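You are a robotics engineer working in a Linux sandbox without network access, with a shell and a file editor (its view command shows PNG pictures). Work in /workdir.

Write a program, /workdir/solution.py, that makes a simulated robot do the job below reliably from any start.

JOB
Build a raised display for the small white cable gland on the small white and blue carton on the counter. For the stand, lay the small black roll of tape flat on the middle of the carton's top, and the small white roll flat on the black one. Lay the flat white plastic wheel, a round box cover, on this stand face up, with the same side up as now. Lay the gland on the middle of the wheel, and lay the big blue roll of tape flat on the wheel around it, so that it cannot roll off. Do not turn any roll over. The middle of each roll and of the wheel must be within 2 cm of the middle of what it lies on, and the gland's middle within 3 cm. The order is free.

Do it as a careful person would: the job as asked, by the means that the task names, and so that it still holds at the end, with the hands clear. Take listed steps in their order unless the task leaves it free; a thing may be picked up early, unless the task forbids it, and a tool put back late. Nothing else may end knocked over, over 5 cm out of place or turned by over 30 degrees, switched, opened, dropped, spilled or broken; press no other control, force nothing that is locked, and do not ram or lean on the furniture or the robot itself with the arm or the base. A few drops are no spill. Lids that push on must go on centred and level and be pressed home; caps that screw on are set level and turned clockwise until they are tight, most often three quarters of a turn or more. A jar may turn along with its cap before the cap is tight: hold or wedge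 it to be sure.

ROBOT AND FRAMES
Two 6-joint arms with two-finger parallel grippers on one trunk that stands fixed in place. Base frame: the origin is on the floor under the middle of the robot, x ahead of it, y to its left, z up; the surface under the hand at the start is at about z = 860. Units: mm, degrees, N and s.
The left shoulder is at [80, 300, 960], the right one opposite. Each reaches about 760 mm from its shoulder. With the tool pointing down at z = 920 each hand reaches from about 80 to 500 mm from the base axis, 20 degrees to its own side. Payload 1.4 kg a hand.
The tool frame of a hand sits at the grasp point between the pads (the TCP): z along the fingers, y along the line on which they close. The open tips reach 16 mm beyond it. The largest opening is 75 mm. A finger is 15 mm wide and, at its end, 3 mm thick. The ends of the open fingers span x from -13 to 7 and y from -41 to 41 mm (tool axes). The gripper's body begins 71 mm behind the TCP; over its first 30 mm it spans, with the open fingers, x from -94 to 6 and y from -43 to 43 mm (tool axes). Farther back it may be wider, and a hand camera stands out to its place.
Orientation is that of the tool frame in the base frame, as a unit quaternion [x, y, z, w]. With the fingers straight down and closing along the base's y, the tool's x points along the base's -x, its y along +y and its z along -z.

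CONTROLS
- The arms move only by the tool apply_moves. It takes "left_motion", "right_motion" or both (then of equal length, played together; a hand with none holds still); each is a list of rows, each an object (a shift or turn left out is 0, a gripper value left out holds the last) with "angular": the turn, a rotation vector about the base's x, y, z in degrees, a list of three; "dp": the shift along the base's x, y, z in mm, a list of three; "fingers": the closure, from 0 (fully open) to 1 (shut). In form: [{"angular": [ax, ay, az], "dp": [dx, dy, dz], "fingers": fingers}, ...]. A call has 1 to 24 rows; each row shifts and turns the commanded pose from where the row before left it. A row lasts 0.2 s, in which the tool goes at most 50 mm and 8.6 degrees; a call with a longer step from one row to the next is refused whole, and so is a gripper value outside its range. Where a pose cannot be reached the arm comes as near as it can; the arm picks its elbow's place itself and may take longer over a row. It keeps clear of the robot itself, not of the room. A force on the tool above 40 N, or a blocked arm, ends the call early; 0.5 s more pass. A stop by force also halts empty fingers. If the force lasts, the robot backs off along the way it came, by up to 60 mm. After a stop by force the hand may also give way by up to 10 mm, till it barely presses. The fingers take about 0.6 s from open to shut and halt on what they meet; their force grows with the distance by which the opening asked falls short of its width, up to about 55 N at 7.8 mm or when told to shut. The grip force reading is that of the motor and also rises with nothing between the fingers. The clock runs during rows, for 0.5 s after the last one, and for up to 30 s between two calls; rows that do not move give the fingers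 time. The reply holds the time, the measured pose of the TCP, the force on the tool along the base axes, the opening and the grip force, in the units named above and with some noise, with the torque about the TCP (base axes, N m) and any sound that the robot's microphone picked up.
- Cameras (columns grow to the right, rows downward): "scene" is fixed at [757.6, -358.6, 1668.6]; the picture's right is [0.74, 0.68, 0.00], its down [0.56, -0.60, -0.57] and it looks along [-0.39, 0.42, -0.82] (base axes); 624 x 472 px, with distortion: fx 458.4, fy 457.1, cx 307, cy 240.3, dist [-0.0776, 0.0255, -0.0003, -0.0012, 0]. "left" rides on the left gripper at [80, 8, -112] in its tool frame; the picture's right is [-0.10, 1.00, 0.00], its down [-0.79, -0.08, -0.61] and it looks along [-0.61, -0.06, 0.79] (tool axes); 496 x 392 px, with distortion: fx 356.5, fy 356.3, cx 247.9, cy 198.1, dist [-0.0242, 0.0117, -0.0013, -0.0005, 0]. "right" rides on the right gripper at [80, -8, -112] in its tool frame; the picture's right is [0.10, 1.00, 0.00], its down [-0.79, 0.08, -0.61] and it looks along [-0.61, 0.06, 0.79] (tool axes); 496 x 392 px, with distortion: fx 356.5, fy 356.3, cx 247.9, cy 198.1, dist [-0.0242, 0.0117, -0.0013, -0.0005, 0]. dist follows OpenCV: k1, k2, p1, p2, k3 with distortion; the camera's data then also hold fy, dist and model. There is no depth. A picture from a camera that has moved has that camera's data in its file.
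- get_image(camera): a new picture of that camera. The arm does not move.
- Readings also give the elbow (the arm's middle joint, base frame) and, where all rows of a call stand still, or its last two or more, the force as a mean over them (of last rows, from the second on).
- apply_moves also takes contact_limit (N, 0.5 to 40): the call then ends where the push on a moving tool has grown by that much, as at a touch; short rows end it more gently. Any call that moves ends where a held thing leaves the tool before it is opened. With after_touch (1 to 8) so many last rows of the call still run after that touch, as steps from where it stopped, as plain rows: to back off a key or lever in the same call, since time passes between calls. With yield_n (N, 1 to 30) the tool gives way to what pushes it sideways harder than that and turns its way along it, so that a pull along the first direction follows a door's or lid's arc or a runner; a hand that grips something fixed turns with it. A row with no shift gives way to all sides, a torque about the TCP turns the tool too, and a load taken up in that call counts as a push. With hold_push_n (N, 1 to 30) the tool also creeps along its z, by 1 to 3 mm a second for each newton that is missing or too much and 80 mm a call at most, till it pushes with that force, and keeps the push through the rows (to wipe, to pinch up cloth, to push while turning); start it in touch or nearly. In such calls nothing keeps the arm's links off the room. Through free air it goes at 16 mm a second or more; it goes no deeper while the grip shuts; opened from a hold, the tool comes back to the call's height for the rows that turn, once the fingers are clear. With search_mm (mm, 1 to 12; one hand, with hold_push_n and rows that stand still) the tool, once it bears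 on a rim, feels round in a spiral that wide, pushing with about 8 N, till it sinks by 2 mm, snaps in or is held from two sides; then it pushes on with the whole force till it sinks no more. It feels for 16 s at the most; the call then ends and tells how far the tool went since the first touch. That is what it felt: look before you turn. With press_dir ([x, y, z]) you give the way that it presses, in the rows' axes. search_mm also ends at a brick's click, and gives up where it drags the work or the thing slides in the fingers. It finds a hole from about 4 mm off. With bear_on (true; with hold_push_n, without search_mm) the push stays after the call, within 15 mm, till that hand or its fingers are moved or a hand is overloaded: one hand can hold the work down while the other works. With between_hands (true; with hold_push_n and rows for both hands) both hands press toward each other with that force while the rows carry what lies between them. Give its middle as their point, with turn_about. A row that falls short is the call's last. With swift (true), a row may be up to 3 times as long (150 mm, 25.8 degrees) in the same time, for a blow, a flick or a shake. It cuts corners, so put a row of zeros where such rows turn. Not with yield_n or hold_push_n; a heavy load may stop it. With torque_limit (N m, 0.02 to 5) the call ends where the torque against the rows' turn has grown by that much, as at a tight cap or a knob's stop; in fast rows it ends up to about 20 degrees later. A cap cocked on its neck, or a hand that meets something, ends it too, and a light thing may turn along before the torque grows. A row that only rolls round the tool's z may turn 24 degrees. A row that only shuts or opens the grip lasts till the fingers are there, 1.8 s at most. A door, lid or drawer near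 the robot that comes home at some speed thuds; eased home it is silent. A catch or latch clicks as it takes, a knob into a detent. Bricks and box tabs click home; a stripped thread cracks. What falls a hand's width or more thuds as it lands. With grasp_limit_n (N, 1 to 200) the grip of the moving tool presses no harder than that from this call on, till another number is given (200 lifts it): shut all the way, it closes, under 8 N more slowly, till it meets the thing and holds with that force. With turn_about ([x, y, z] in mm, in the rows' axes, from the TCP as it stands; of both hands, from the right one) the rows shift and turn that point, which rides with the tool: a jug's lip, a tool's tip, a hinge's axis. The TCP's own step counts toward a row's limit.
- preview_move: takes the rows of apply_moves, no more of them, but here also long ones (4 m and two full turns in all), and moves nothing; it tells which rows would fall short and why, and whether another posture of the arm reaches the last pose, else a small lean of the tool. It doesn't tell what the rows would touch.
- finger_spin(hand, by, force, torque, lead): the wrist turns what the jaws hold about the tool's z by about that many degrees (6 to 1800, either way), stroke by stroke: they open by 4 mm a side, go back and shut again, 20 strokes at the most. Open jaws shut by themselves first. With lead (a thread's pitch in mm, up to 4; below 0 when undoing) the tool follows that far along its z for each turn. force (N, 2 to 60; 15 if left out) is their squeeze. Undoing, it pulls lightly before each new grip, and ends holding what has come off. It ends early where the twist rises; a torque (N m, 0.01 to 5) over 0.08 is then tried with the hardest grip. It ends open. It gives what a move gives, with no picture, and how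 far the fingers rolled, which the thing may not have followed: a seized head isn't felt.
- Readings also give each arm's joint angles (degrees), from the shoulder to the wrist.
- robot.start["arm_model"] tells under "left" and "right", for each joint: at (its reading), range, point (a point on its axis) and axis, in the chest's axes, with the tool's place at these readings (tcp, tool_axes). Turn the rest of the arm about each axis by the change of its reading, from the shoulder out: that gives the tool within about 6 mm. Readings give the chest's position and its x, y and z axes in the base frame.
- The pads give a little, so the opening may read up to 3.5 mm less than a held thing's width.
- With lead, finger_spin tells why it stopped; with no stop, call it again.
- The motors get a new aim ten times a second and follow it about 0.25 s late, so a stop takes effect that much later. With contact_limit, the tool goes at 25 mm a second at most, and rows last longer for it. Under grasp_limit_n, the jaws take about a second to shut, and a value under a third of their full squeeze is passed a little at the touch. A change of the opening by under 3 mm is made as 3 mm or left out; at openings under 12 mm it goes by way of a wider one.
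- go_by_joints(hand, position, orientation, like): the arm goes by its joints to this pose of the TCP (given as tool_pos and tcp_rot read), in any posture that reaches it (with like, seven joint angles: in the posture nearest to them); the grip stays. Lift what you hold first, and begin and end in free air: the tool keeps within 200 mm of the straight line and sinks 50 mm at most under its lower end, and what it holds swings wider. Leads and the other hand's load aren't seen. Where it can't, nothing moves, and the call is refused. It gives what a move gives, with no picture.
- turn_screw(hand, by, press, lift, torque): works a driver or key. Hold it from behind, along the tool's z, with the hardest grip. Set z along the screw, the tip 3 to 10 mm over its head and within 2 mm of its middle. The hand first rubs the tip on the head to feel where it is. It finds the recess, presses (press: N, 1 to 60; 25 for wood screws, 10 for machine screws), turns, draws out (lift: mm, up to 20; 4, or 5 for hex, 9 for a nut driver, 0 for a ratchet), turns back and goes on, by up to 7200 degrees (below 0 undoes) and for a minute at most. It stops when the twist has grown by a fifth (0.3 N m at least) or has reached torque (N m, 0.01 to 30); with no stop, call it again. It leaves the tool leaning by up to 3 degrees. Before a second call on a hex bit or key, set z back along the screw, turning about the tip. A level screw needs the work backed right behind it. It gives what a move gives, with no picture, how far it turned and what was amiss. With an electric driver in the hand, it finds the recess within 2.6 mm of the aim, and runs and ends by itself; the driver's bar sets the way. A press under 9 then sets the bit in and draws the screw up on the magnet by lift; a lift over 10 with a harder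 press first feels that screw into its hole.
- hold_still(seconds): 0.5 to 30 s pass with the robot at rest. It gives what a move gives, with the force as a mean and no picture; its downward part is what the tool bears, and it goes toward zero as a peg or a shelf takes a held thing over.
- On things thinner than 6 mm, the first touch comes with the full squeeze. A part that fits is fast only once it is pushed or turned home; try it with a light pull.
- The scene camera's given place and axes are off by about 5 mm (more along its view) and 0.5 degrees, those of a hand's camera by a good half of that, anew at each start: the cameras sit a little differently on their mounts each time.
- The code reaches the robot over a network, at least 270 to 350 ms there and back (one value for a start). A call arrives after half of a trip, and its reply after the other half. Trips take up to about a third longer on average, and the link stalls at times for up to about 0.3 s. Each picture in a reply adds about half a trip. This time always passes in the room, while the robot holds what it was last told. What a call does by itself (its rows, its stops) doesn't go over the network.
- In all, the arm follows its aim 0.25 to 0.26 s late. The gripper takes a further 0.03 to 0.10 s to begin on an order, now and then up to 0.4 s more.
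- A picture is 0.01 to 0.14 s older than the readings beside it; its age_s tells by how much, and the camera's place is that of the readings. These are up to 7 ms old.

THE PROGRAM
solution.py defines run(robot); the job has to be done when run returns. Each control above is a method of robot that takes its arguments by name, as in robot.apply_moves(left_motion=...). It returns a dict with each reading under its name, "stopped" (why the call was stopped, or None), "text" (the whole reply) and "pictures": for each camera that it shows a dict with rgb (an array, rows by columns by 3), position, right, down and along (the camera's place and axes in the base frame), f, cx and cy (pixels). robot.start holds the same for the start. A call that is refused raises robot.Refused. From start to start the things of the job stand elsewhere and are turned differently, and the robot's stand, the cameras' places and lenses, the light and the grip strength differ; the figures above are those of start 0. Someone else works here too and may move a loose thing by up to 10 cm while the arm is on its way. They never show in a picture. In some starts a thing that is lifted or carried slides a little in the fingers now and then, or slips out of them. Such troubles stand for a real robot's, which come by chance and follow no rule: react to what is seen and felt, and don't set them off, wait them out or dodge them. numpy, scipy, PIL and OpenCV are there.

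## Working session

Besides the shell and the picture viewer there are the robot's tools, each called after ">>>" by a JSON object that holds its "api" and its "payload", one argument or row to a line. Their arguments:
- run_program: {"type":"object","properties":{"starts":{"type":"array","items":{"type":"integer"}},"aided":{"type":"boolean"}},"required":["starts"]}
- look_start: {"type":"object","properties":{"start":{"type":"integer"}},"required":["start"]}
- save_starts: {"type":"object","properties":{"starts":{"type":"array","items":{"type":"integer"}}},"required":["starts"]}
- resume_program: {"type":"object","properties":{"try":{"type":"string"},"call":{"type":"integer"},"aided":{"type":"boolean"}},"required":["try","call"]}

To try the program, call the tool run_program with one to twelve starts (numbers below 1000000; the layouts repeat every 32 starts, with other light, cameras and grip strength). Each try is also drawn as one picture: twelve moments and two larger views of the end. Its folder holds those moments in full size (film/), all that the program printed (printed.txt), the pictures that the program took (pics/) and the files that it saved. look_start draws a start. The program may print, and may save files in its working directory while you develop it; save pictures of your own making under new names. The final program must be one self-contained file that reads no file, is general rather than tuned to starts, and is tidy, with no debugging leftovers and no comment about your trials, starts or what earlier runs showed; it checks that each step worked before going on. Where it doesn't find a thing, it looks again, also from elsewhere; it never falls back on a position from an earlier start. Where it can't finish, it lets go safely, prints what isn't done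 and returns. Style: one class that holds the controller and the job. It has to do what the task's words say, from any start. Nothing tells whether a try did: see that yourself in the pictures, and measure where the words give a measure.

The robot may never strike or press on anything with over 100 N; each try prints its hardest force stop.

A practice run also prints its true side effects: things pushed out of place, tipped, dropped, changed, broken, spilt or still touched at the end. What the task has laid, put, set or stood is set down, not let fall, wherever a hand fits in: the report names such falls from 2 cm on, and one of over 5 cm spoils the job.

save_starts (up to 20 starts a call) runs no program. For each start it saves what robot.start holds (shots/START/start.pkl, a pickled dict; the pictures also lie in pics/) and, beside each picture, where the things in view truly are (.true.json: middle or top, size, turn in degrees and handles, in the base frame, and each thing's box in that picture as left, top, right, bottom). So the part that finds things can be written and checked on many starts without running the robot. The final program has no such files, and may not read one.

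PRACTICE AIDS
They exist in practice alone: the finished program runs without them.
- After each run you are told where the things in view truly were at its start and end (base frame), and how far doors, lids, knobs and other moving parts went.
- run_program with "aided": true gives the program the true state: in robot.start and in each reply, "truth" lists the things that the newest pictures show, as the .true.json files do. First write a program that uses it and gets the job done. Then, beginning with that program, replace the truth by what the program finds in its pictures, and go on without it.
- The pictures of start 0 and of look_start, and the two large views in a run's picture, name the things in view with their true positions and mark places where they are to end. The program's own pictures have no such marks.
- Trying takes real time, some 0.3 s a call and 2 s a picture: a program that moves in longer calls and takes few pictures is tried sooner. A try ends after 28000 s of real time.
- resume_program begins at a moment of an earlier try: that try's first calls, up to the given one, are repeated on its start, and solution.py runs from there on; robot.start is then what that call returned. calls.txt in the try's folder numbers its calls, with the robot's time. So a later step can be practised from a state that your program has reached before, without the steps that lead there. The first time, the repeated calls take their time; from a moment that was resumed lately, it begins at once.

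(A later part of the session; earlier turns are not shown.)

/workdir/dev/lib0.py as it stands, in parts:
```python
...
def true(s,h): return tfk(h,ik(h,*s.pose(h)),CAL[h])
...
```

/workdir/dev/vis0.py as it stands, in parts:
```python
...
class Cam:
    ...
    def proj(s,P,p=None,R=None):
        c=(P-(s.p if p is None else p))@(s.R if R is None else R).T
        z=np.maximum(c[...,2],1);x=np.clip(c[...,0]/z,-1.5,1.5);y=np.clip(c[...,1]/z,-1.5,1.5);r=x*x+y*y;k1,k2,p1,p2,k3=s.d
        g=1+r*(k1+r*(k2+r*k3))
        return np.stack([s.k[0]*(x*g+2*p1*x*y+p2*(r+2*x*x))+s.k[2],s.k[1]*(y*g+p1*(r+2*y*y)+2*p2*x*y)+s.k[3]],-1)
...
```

View /workdir/viz/m0.png

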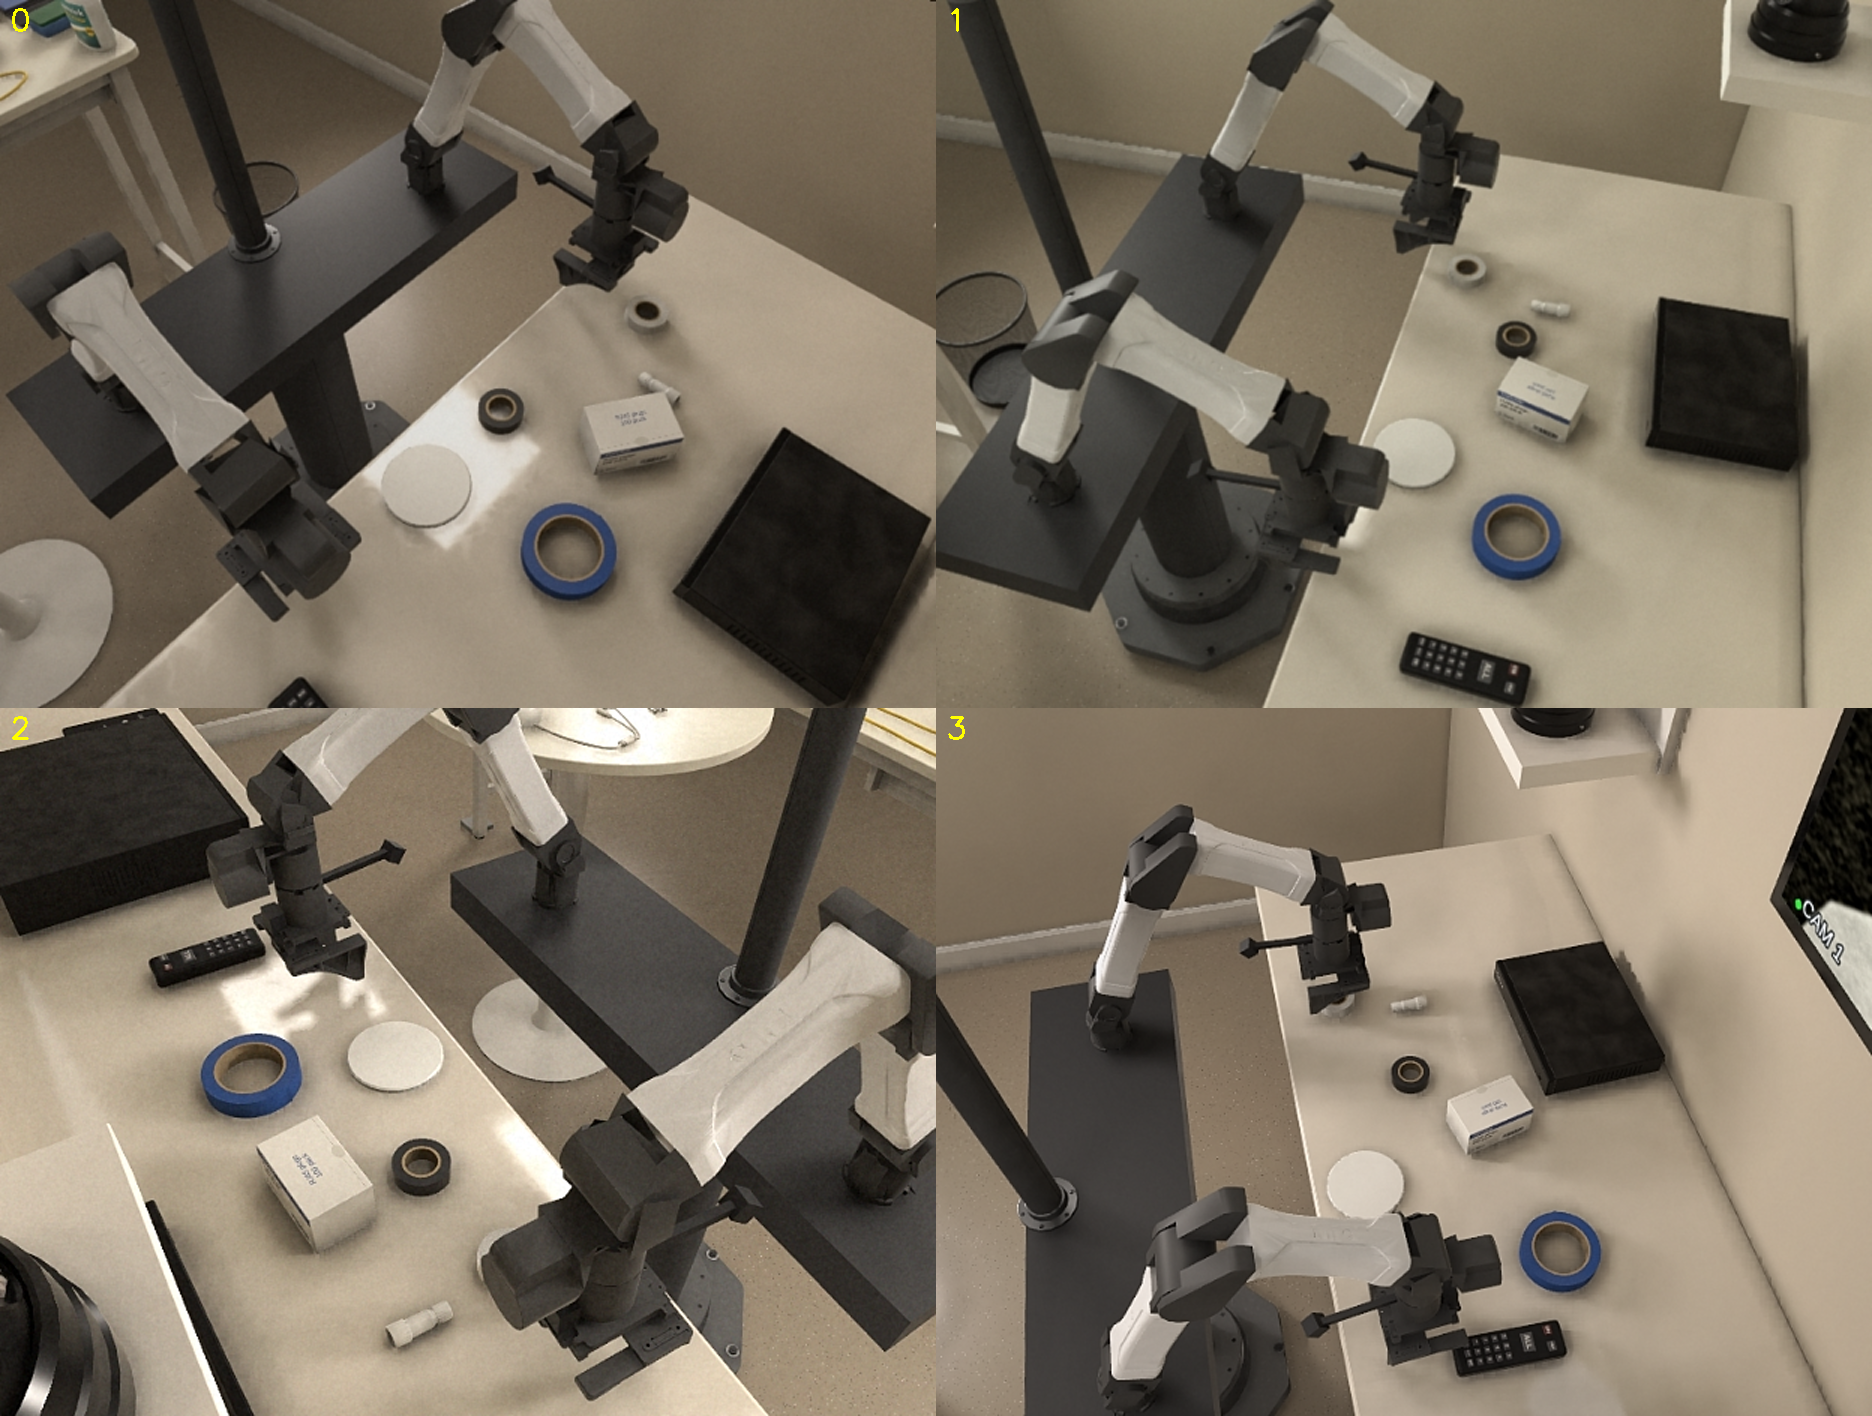

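View /workdir/viz/a.png

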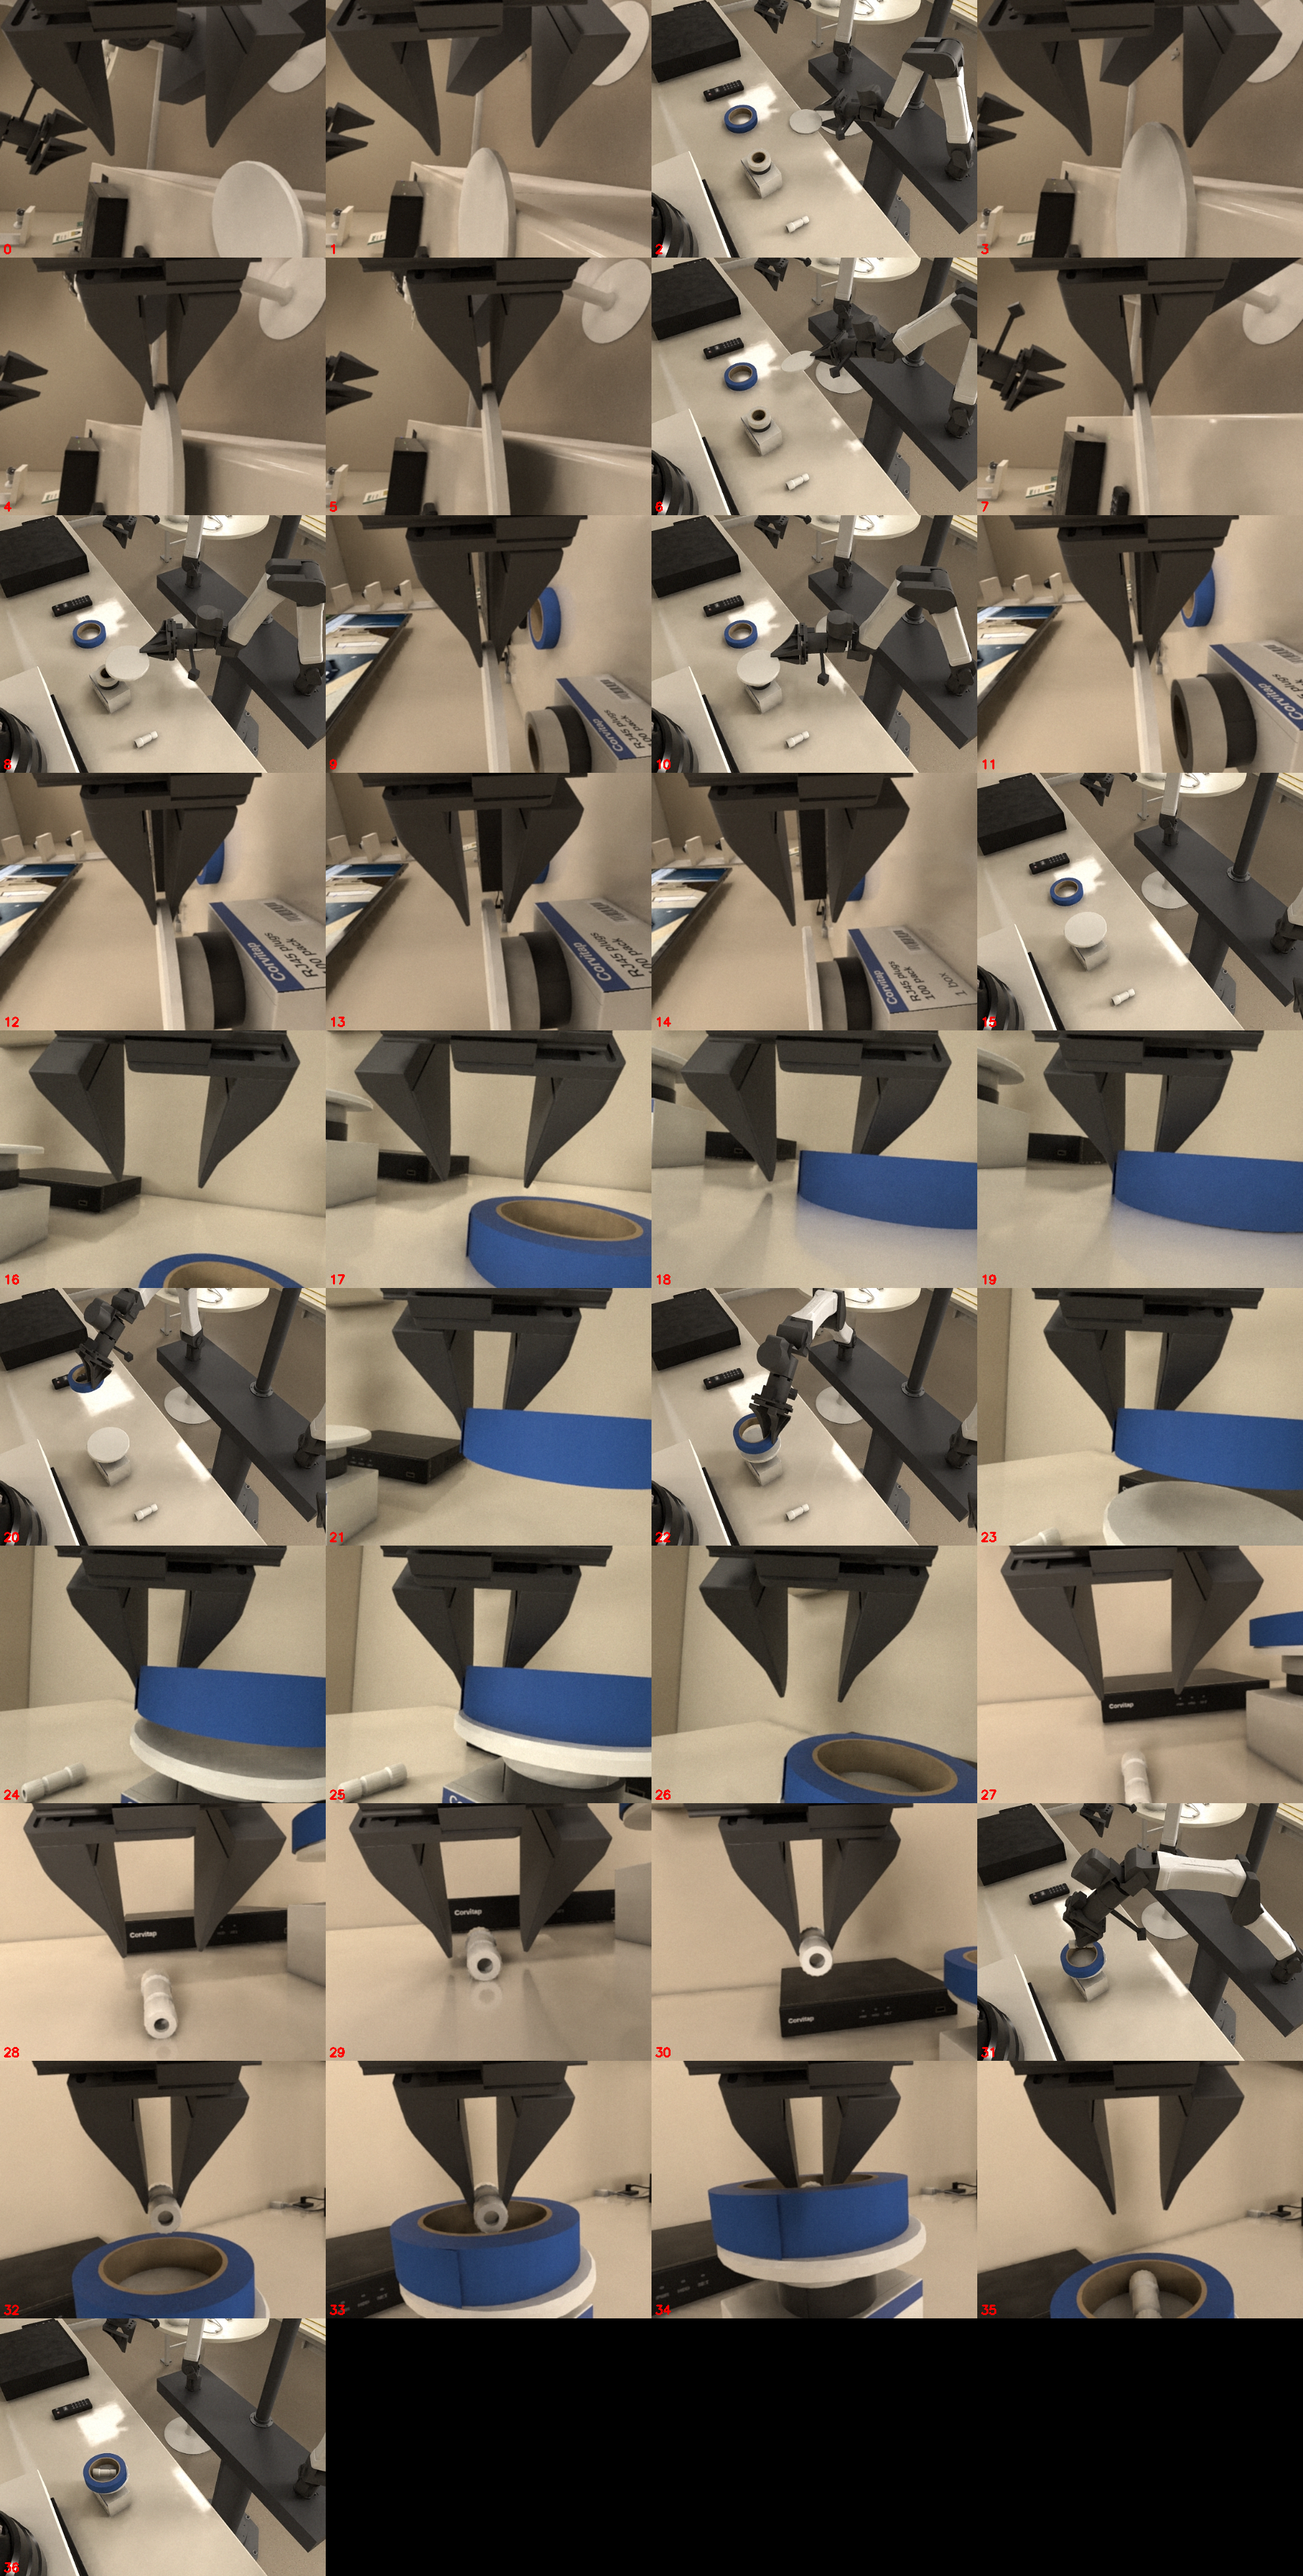

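```bash
cd /workdir; cat dev/summ.py; python - <<'E'
import pickle,numpy as np
np.set_printoptions(precision=0,suppress=True,linewidth=200)
import json,glob
for s in range(32):
    d=pickle.load(open(f'shots/{s}/start.pkl','rb'))
    T={}
    for f in glob.glob(f'shots/{s}/pics/*.true.json'):
        j=json.load(open(f))
        j=j if isinstance(j,list) else j.get('things',j)
        for t in j:
            T[(t['name'],tuple(t['centre']))]=t
    o=[]
    for n in ('network plug box','insulating tape','white junction box cover','masking tape','cable gland'):
        for k,t in sorted(T.items(),key=lambda kt:kt[1]['centre'][1]):
            if k[0]==n: o.append(f"{n[:3]}({t['centre'][0]:.0f},{t['centre'][1]:.0f}"+(f",{t['yaw']:.0f})" if n[0]=='n' else ')'))
    print(s,' '.join(o),np.array(d['pictures']['scene']['position']))
E
```

```text
import json,pickle,numpy as np,cv2,sys
for s in range(32):
    t=json.load(open(f'shots/{s}/pics/000_scene.true.json'))['things']
    d=pickle.load(open(f'shots/{s}/start.pkl','rb'))
    c=d['pictures']['scene']
    print(s,'cam',c['position'],c['along'],c['f'],c['rgb'].shape,'L',d['left_tool_pos'],'R',d['right_tool_pos'],d['chest position'])
    for x in t:
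        if 'button' in x['name']: continue
        print('    ',x['name'],x['centre'],x.get('size'),x.get('yaw'),x.get('tilt'),x.get('foot_top_z'))
0 net(624,101,54) ins(471,24) ins(523,299) whi(470,-120) mas(659,-71) cab(618,200) [ 758. -359. 1669.]
1 net(676,-4,166) ins(619,119) ins(514,247) whi(520,-120) mas(680,-218) cab(668,200) [ 681. -792. 1885.]
2 net(581,24,-85) ins(474,46) ins(455,187) whi(420,-120) mas(581,-168) cab(568,200) [ 706.  523. 1576.]
3 net(626,-6,-167) ins(529,107) ins(441,287) whi(420,-70) mas(665,-239) cab(568,250) [ 322. -692. 2034.]
4 net(658,7,133) ins(538,39) ins(543,160) whi(470,-70) mas(653,-215) cab(618,250) [ 558. -642. 1562.]
5 net(689,45,-29) ins(568,118) ins(454,205) whi(470,-120) mas(620,-229) cab(618,200) [ 602. -843. 1835.]
6 net(577,100,38) ins(435,122) ins(453,279) whi(420,-70) mas(646,-177) cab(568,250) [ 580. -493. 1681.]
7 net(693,77,34) ins(541,101) ins(526,225) whi(470,-70) mas(659,-182) cab(618,250) [ 704.  582. 1540.]
8 net(642,-59,-139) ins(453,-33) ins(449,78) whi(420,-270) mas(582,-277) cab(568,50) [ 704. -714. 1429.]
9 net(577,35,-133) ins(436,62) ins(512,231) whi(470,-120) mas(733,-221) cab(618,200) [ 171. -433. 1734.]
10 net(587,80,74) ins(464,17) ins(483,171) whi(470,-120) mas(686,-266) cab(618,200) [ 746.  475. 1715.]
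11 net(633,23,37) ins(489,57) ins(449,295) whi(470,-120) mas(648,-149) cab(618,200) [ 626. -496. 1656.]
12 net(668,39,-155) ins(536,76) ins(542,180) whi(520,-120) mas(705,-265) cab(668,200) [ 577.  708. 1513.]
13 net(572,138,148) ins(427,125) ins(432,231) whi(470,-70) mas(670,-158) cab(618,250) [ 425. -483. 1703.]
14 net(651,47,54) ins(426,86) ins(443,246) whi(470,-120) mas(701,-279) cab(618,200) [ 649. -611. 1705.]
15 net(606,3,15) ins(470,72) ins(537,264) whi(470,-120) mas(616,-262) cab(618,200) [ 651. -613. 1616.]
16 net(564,14,6) ins(373,42) ins(403,153) whi(420,-120) mas(664,-215) cab(568,200) [ 692. -603. 1629.]
17 net(525,120,-79) ins(412,170) ins(453,300) whi(420,-70) mas(574,-219) cab(568,250) [ 588. -785. 1918.]
18 net(670,17,19) ins(485,132) ins(498,305) whi(470,-70) mas(619,-218) cab(618,250) [ 679. -587. 1589.]
19 net(686,-88,4) ins(563,18) ins(541,212) whi(470,-170) mas(692,-202) cab(618,150) [ 714.  603. 1562.]
20 net(622,-32,23) ins(429,6) ins(432,198) whi(420,-170) mas(668,-338) cab(568,150) [ 624. -776. 1546.]
21 net(698,104,-88) ins(601,6) ins(478,177) whi(520,-120) mas(707,-252) cab(668,200) [ 114. -446. 1679.]
22 net(614,12,-91) ins(489,53) ins(437,182) whi(470,-120) mas(648,-159) cab(618,200) [ 652. -803. 1867.]
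23 net(636,116,35) ins(433,24) ins(485,159) whi(470,-120) mas(619,-154) cab(618,200) [ 738. -473. 1588.]
24 net(568,28,-81) ins(439,101) ins(382,247) whi(420,-170) mas(678,-248) cab(568,150) [ 146. -622. 1614.]
25 net(603,72,49) ins(527,191) ins(487,293) whi(420,30) mas(592,-128) cab(568,350) [ 620. -464. 1654.]
26 net(719,44,96) ins(525,59) ins(623,142) whi(520,-120) mas(687,-190) cab(668,200) [ 742. -567. 1570.]
27 net(656,-72,97) ins(556,-20) ins(431,94) whi(470,-170) mas(693,-333) cab(618,150) [  85.  421. 1714.]
28 net(601,9,-163) ins(379,10) ins(494,261) whi(420,-120) mas(645,-171) cab(568,200) [ 666. -439. 1709.]
29 net(624,-60,-18) ins(421,59) ins(521,285) whi(470,-120) mas(668,-279) cab(618,200) [ 815.  644. 1542.]
30 net(681,-35,134) ins(421,-13) ins(477,248) whi(470,-170) mas(645,-231) cab(618,150) [ 689.  962. 1726.]
31 net(605,97,146) ins(452,184) ins(446,324) whi(420,-70) mas(636,-61) cab(568,250) [ 143. -419. 1627.]
```

```bash
cd /workdir; cat > dev/crops.py <<'E'
import json,pickle,numpy as np,cv2,sys
sys.path.insert(0,'dev')
from vis0 import Cam
def things(s):
    T={}
    import glob
    for f in sorted(glob.glob(f'shots/{s}/pics/*.true.json')):
        for t in json.load(open(f))['things']: T[(t['name'],tuple(t['centre']))]=t
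    return list(T.values())
if __name__=='__main__':
  name=sys.argv[1];W=int(sys.argv[2]);ims=[]
  for s in range(32):
    d=pickle.load(open(f'shots/{s}/start.pkl','rb'));c=Cam(d['pictures']['scene'])
    t=sorted([t for t in things(s) if t['name']==name],key=lambda t:t['centre'][1])[-1]
    u=c.proj(np.array(t['centre'],float));im=cv2.getRectSubPix(c.rgb[:,:,::-1].copy(),(W,W),tuple(u))
    im=cv2.resize(im,(200,200),interpolation=cv2.INTER_CUBIC);cv2.putText(im,str(s),(3,15),0,.5,(0,0,255),1);ims.append(im)
  cv2.imwrite('viz/'+sys.argv[3]+'.png',np.vstack([np.hstack(ims[i:i+8]) for i in range(0,32,8)]))
E
python dev/crops.py "cable gland" 64 g; python dev/crops.py "white junction box cover" 100 w; python dev/crops.py "network plug box" 100 c
```

```text
(no output)
```

View /workdir/viz/g.png

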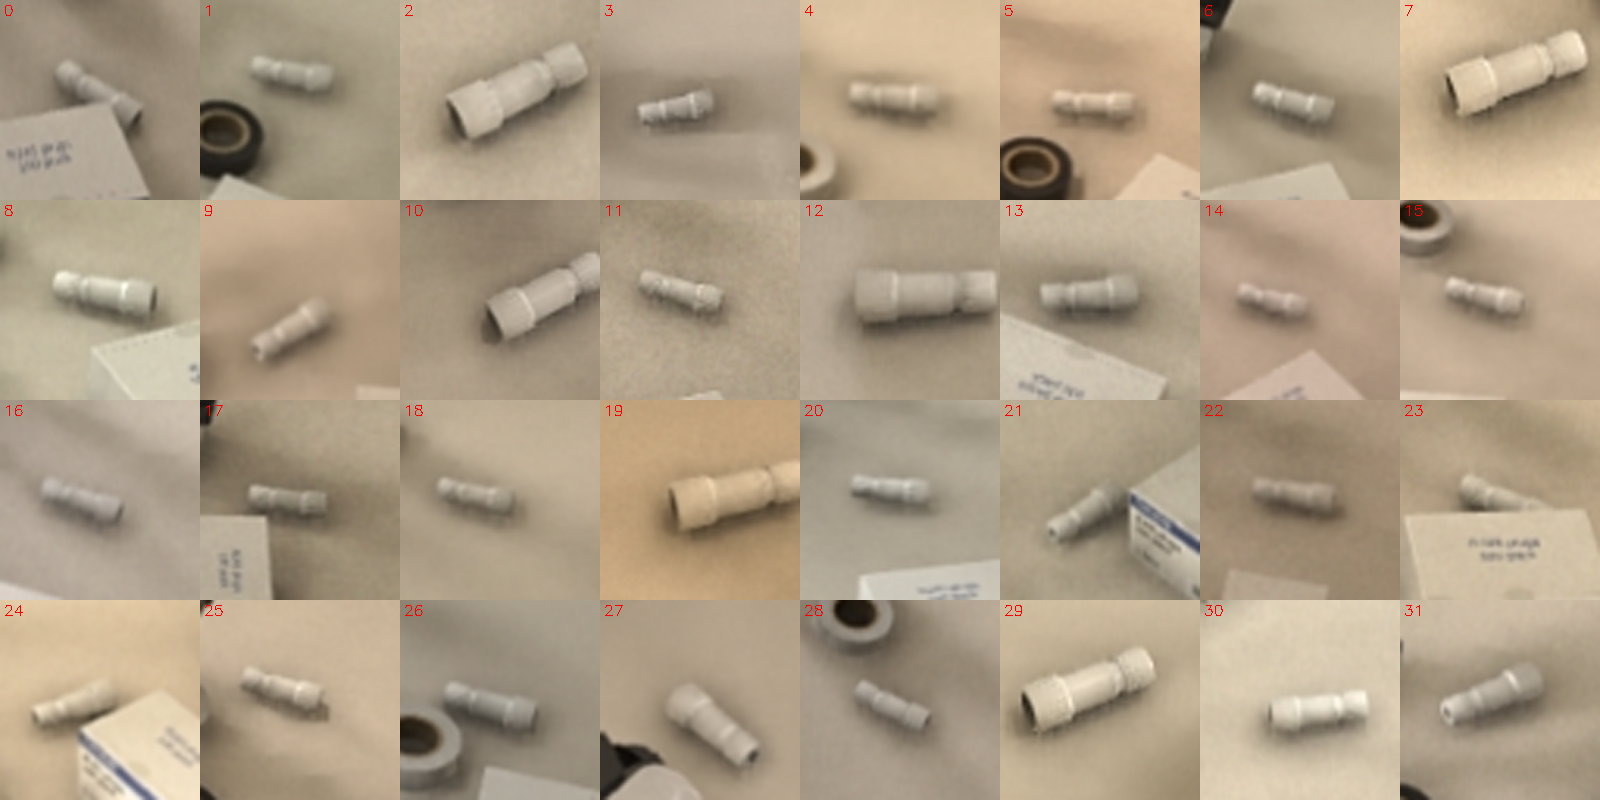

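View /workdir/viz/w.png

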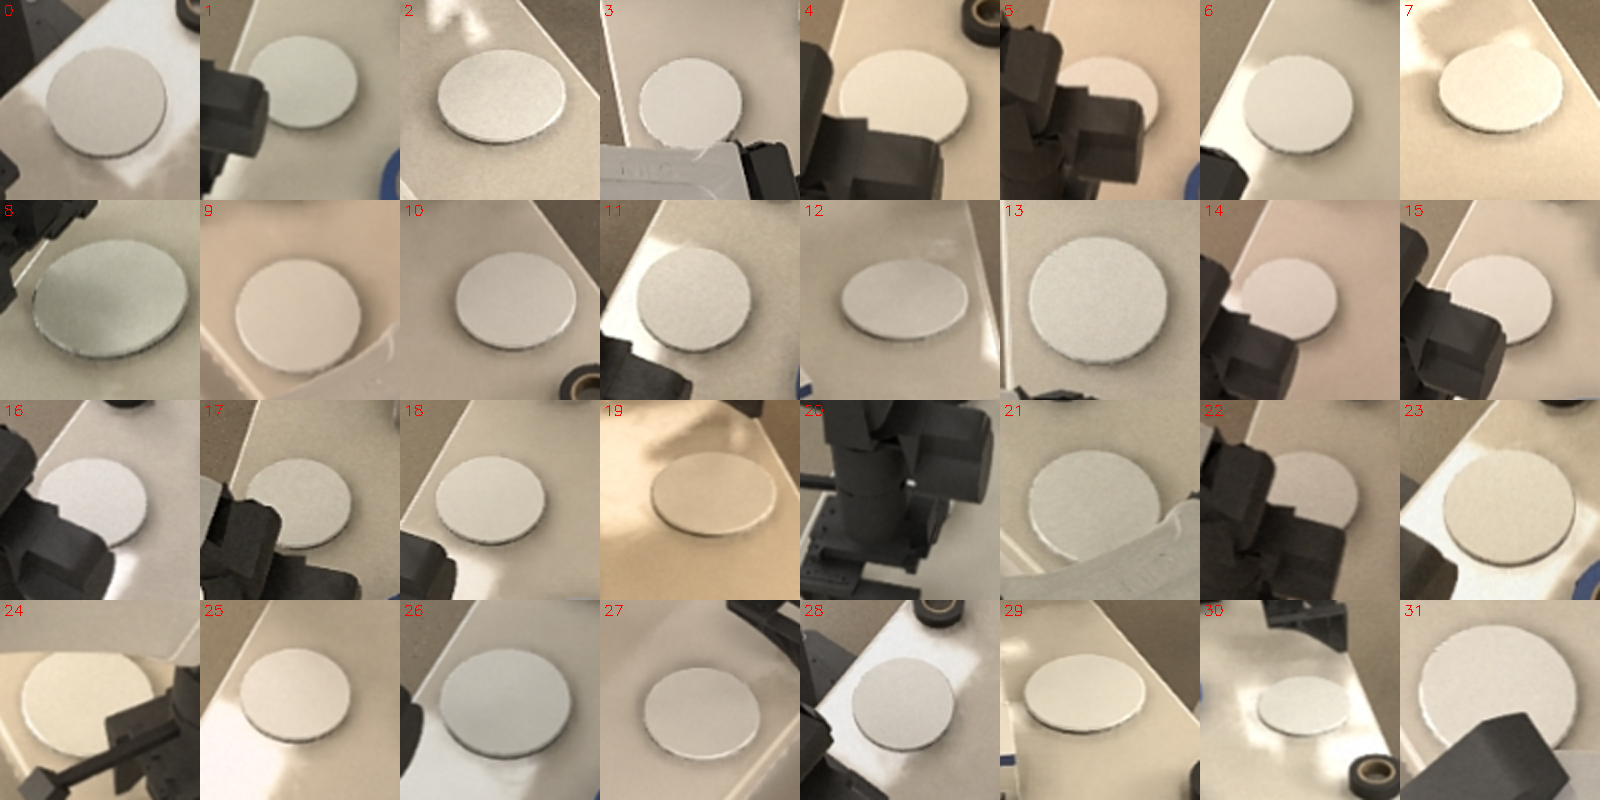

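View /workdir/viz/c.png

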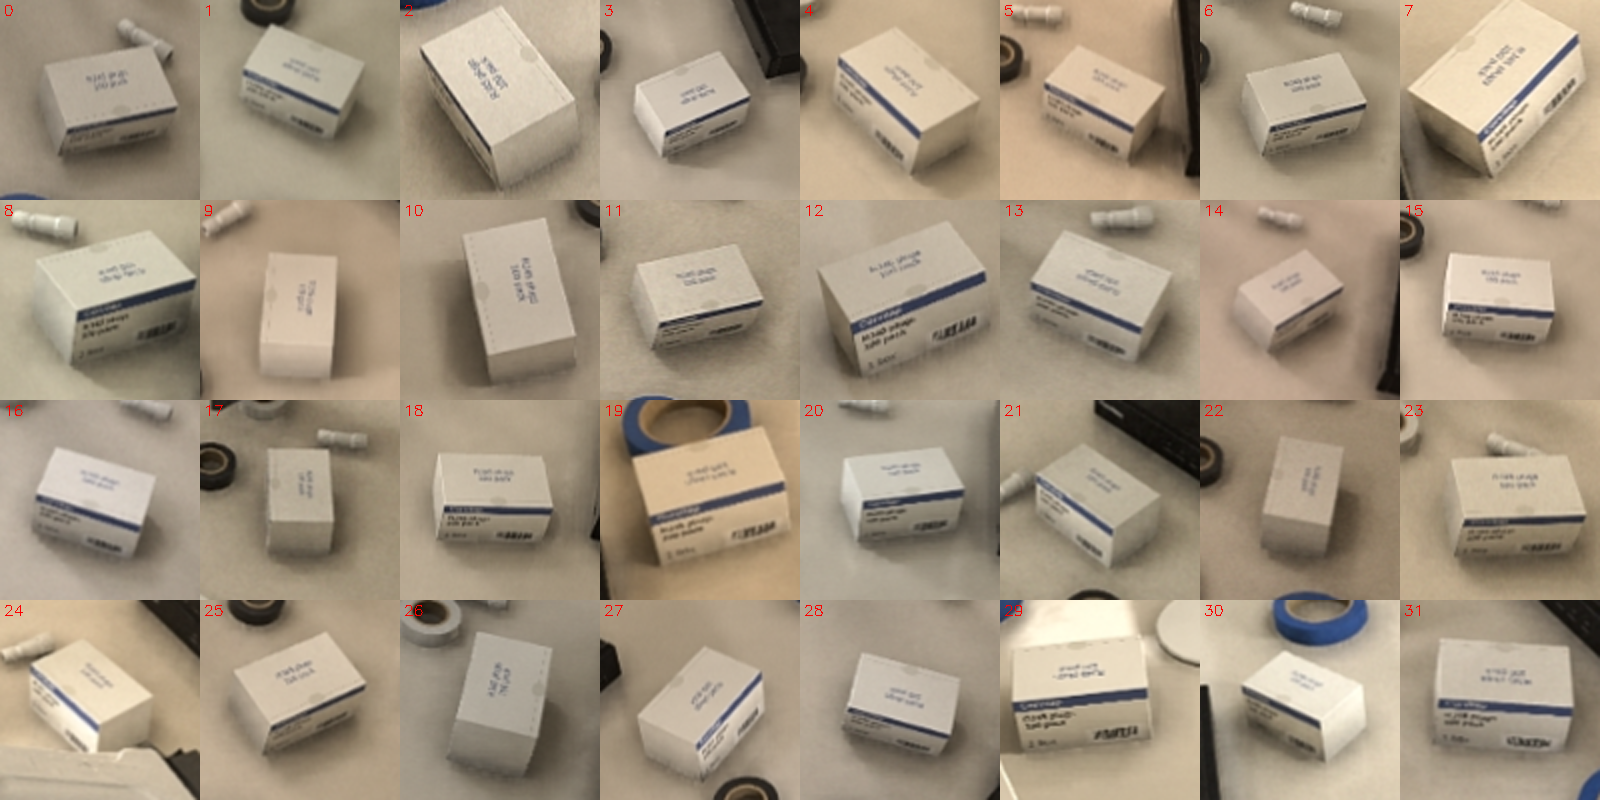

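```bash
cd /workdir; python - <<'E'
import pickle,numpy as np,cv2
ims=[]
for s in (0,3,19,22,23,30):
    d=pickle.load(open(f'shots/{s}/start.pkl','rb'));a=cv2.GaussianBlur(d['pictures']['scene']['rgb'].astype(np.float32),(0,0),1)+4
    m=np.log(a[...,2]/np.sqrt(a[...,0]*a[...,1]));m=(m-np.median(m[a.min(2)>110]))/.15
    ims.append(np.clip(128+127*m,0,255).astype(np.uint8))
cv2.imwrite('viz/a.png',np.vstack([np.hstack(ims[:3]),np.hstack(ims[3:])]))
L=pickle.load(open('runs/009_start2/log.pkl','rb'));P=[p for e in L[1:] for c,p in e[1]['pictures'].items()]
d=pickle.load(open('shots/2/start.pkl','rb'))
ims=[cv2.resize(p['rgb'][::-1,::-1,::-1].copy(),None,fx=2,fy=2,interpolation=cv2.INTER_CUBIC) for p in (d['pictures']['left'],P[28],P[30],P[24])]
ims=[(255*(i/255)**.7).astype(np.uint8) for i in ims]
cv2.imwrite('viz/b.png',np.vstack([np.hstack(ims[:2]),np.hstack(ims[2:])]))
print({k:v for k,v in d['pictures']['left'].items() if k!='rgb'})
print([t for t in L[0][1]['truth'] if 'gland' in t['name']])
E
```

```text
{'position': array([316.9, 307.2, 997.9]), 'right': array([1.065e-01, 9.943e-01, 5.000e-04]), 'down': array([ 0.7817, -0.084 ,  0.618 ]), 'along': array([ 0.6145, -0.0654, -0.7862]), 'f': 356.5, 'cx': 247.9, 'cy': 198.1, 'fy': 356.3, 'dist': array([-0.0242,  0.0117, -0.0013, -0.0005,  0.    ]), 'model': 'radial', 'age_s': 0.019}
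[{'name': 'cable gland', 'centre': [568.0, 200.0, 870.0], 'size': [19.0, 19.0, 44.0], 'yaw': -91.0, 'tilt': 92, 'foot_top_z': [859.0, 880.0]}, {'name': 'gland nut', 'centre': [538.0, 201.0, 868.0], 'size': [16.0, 16.0, 15.0], 'yaw': -91.0, 'tilt': 92, 'foot_top_z': [860.0, 877.0]}]
```

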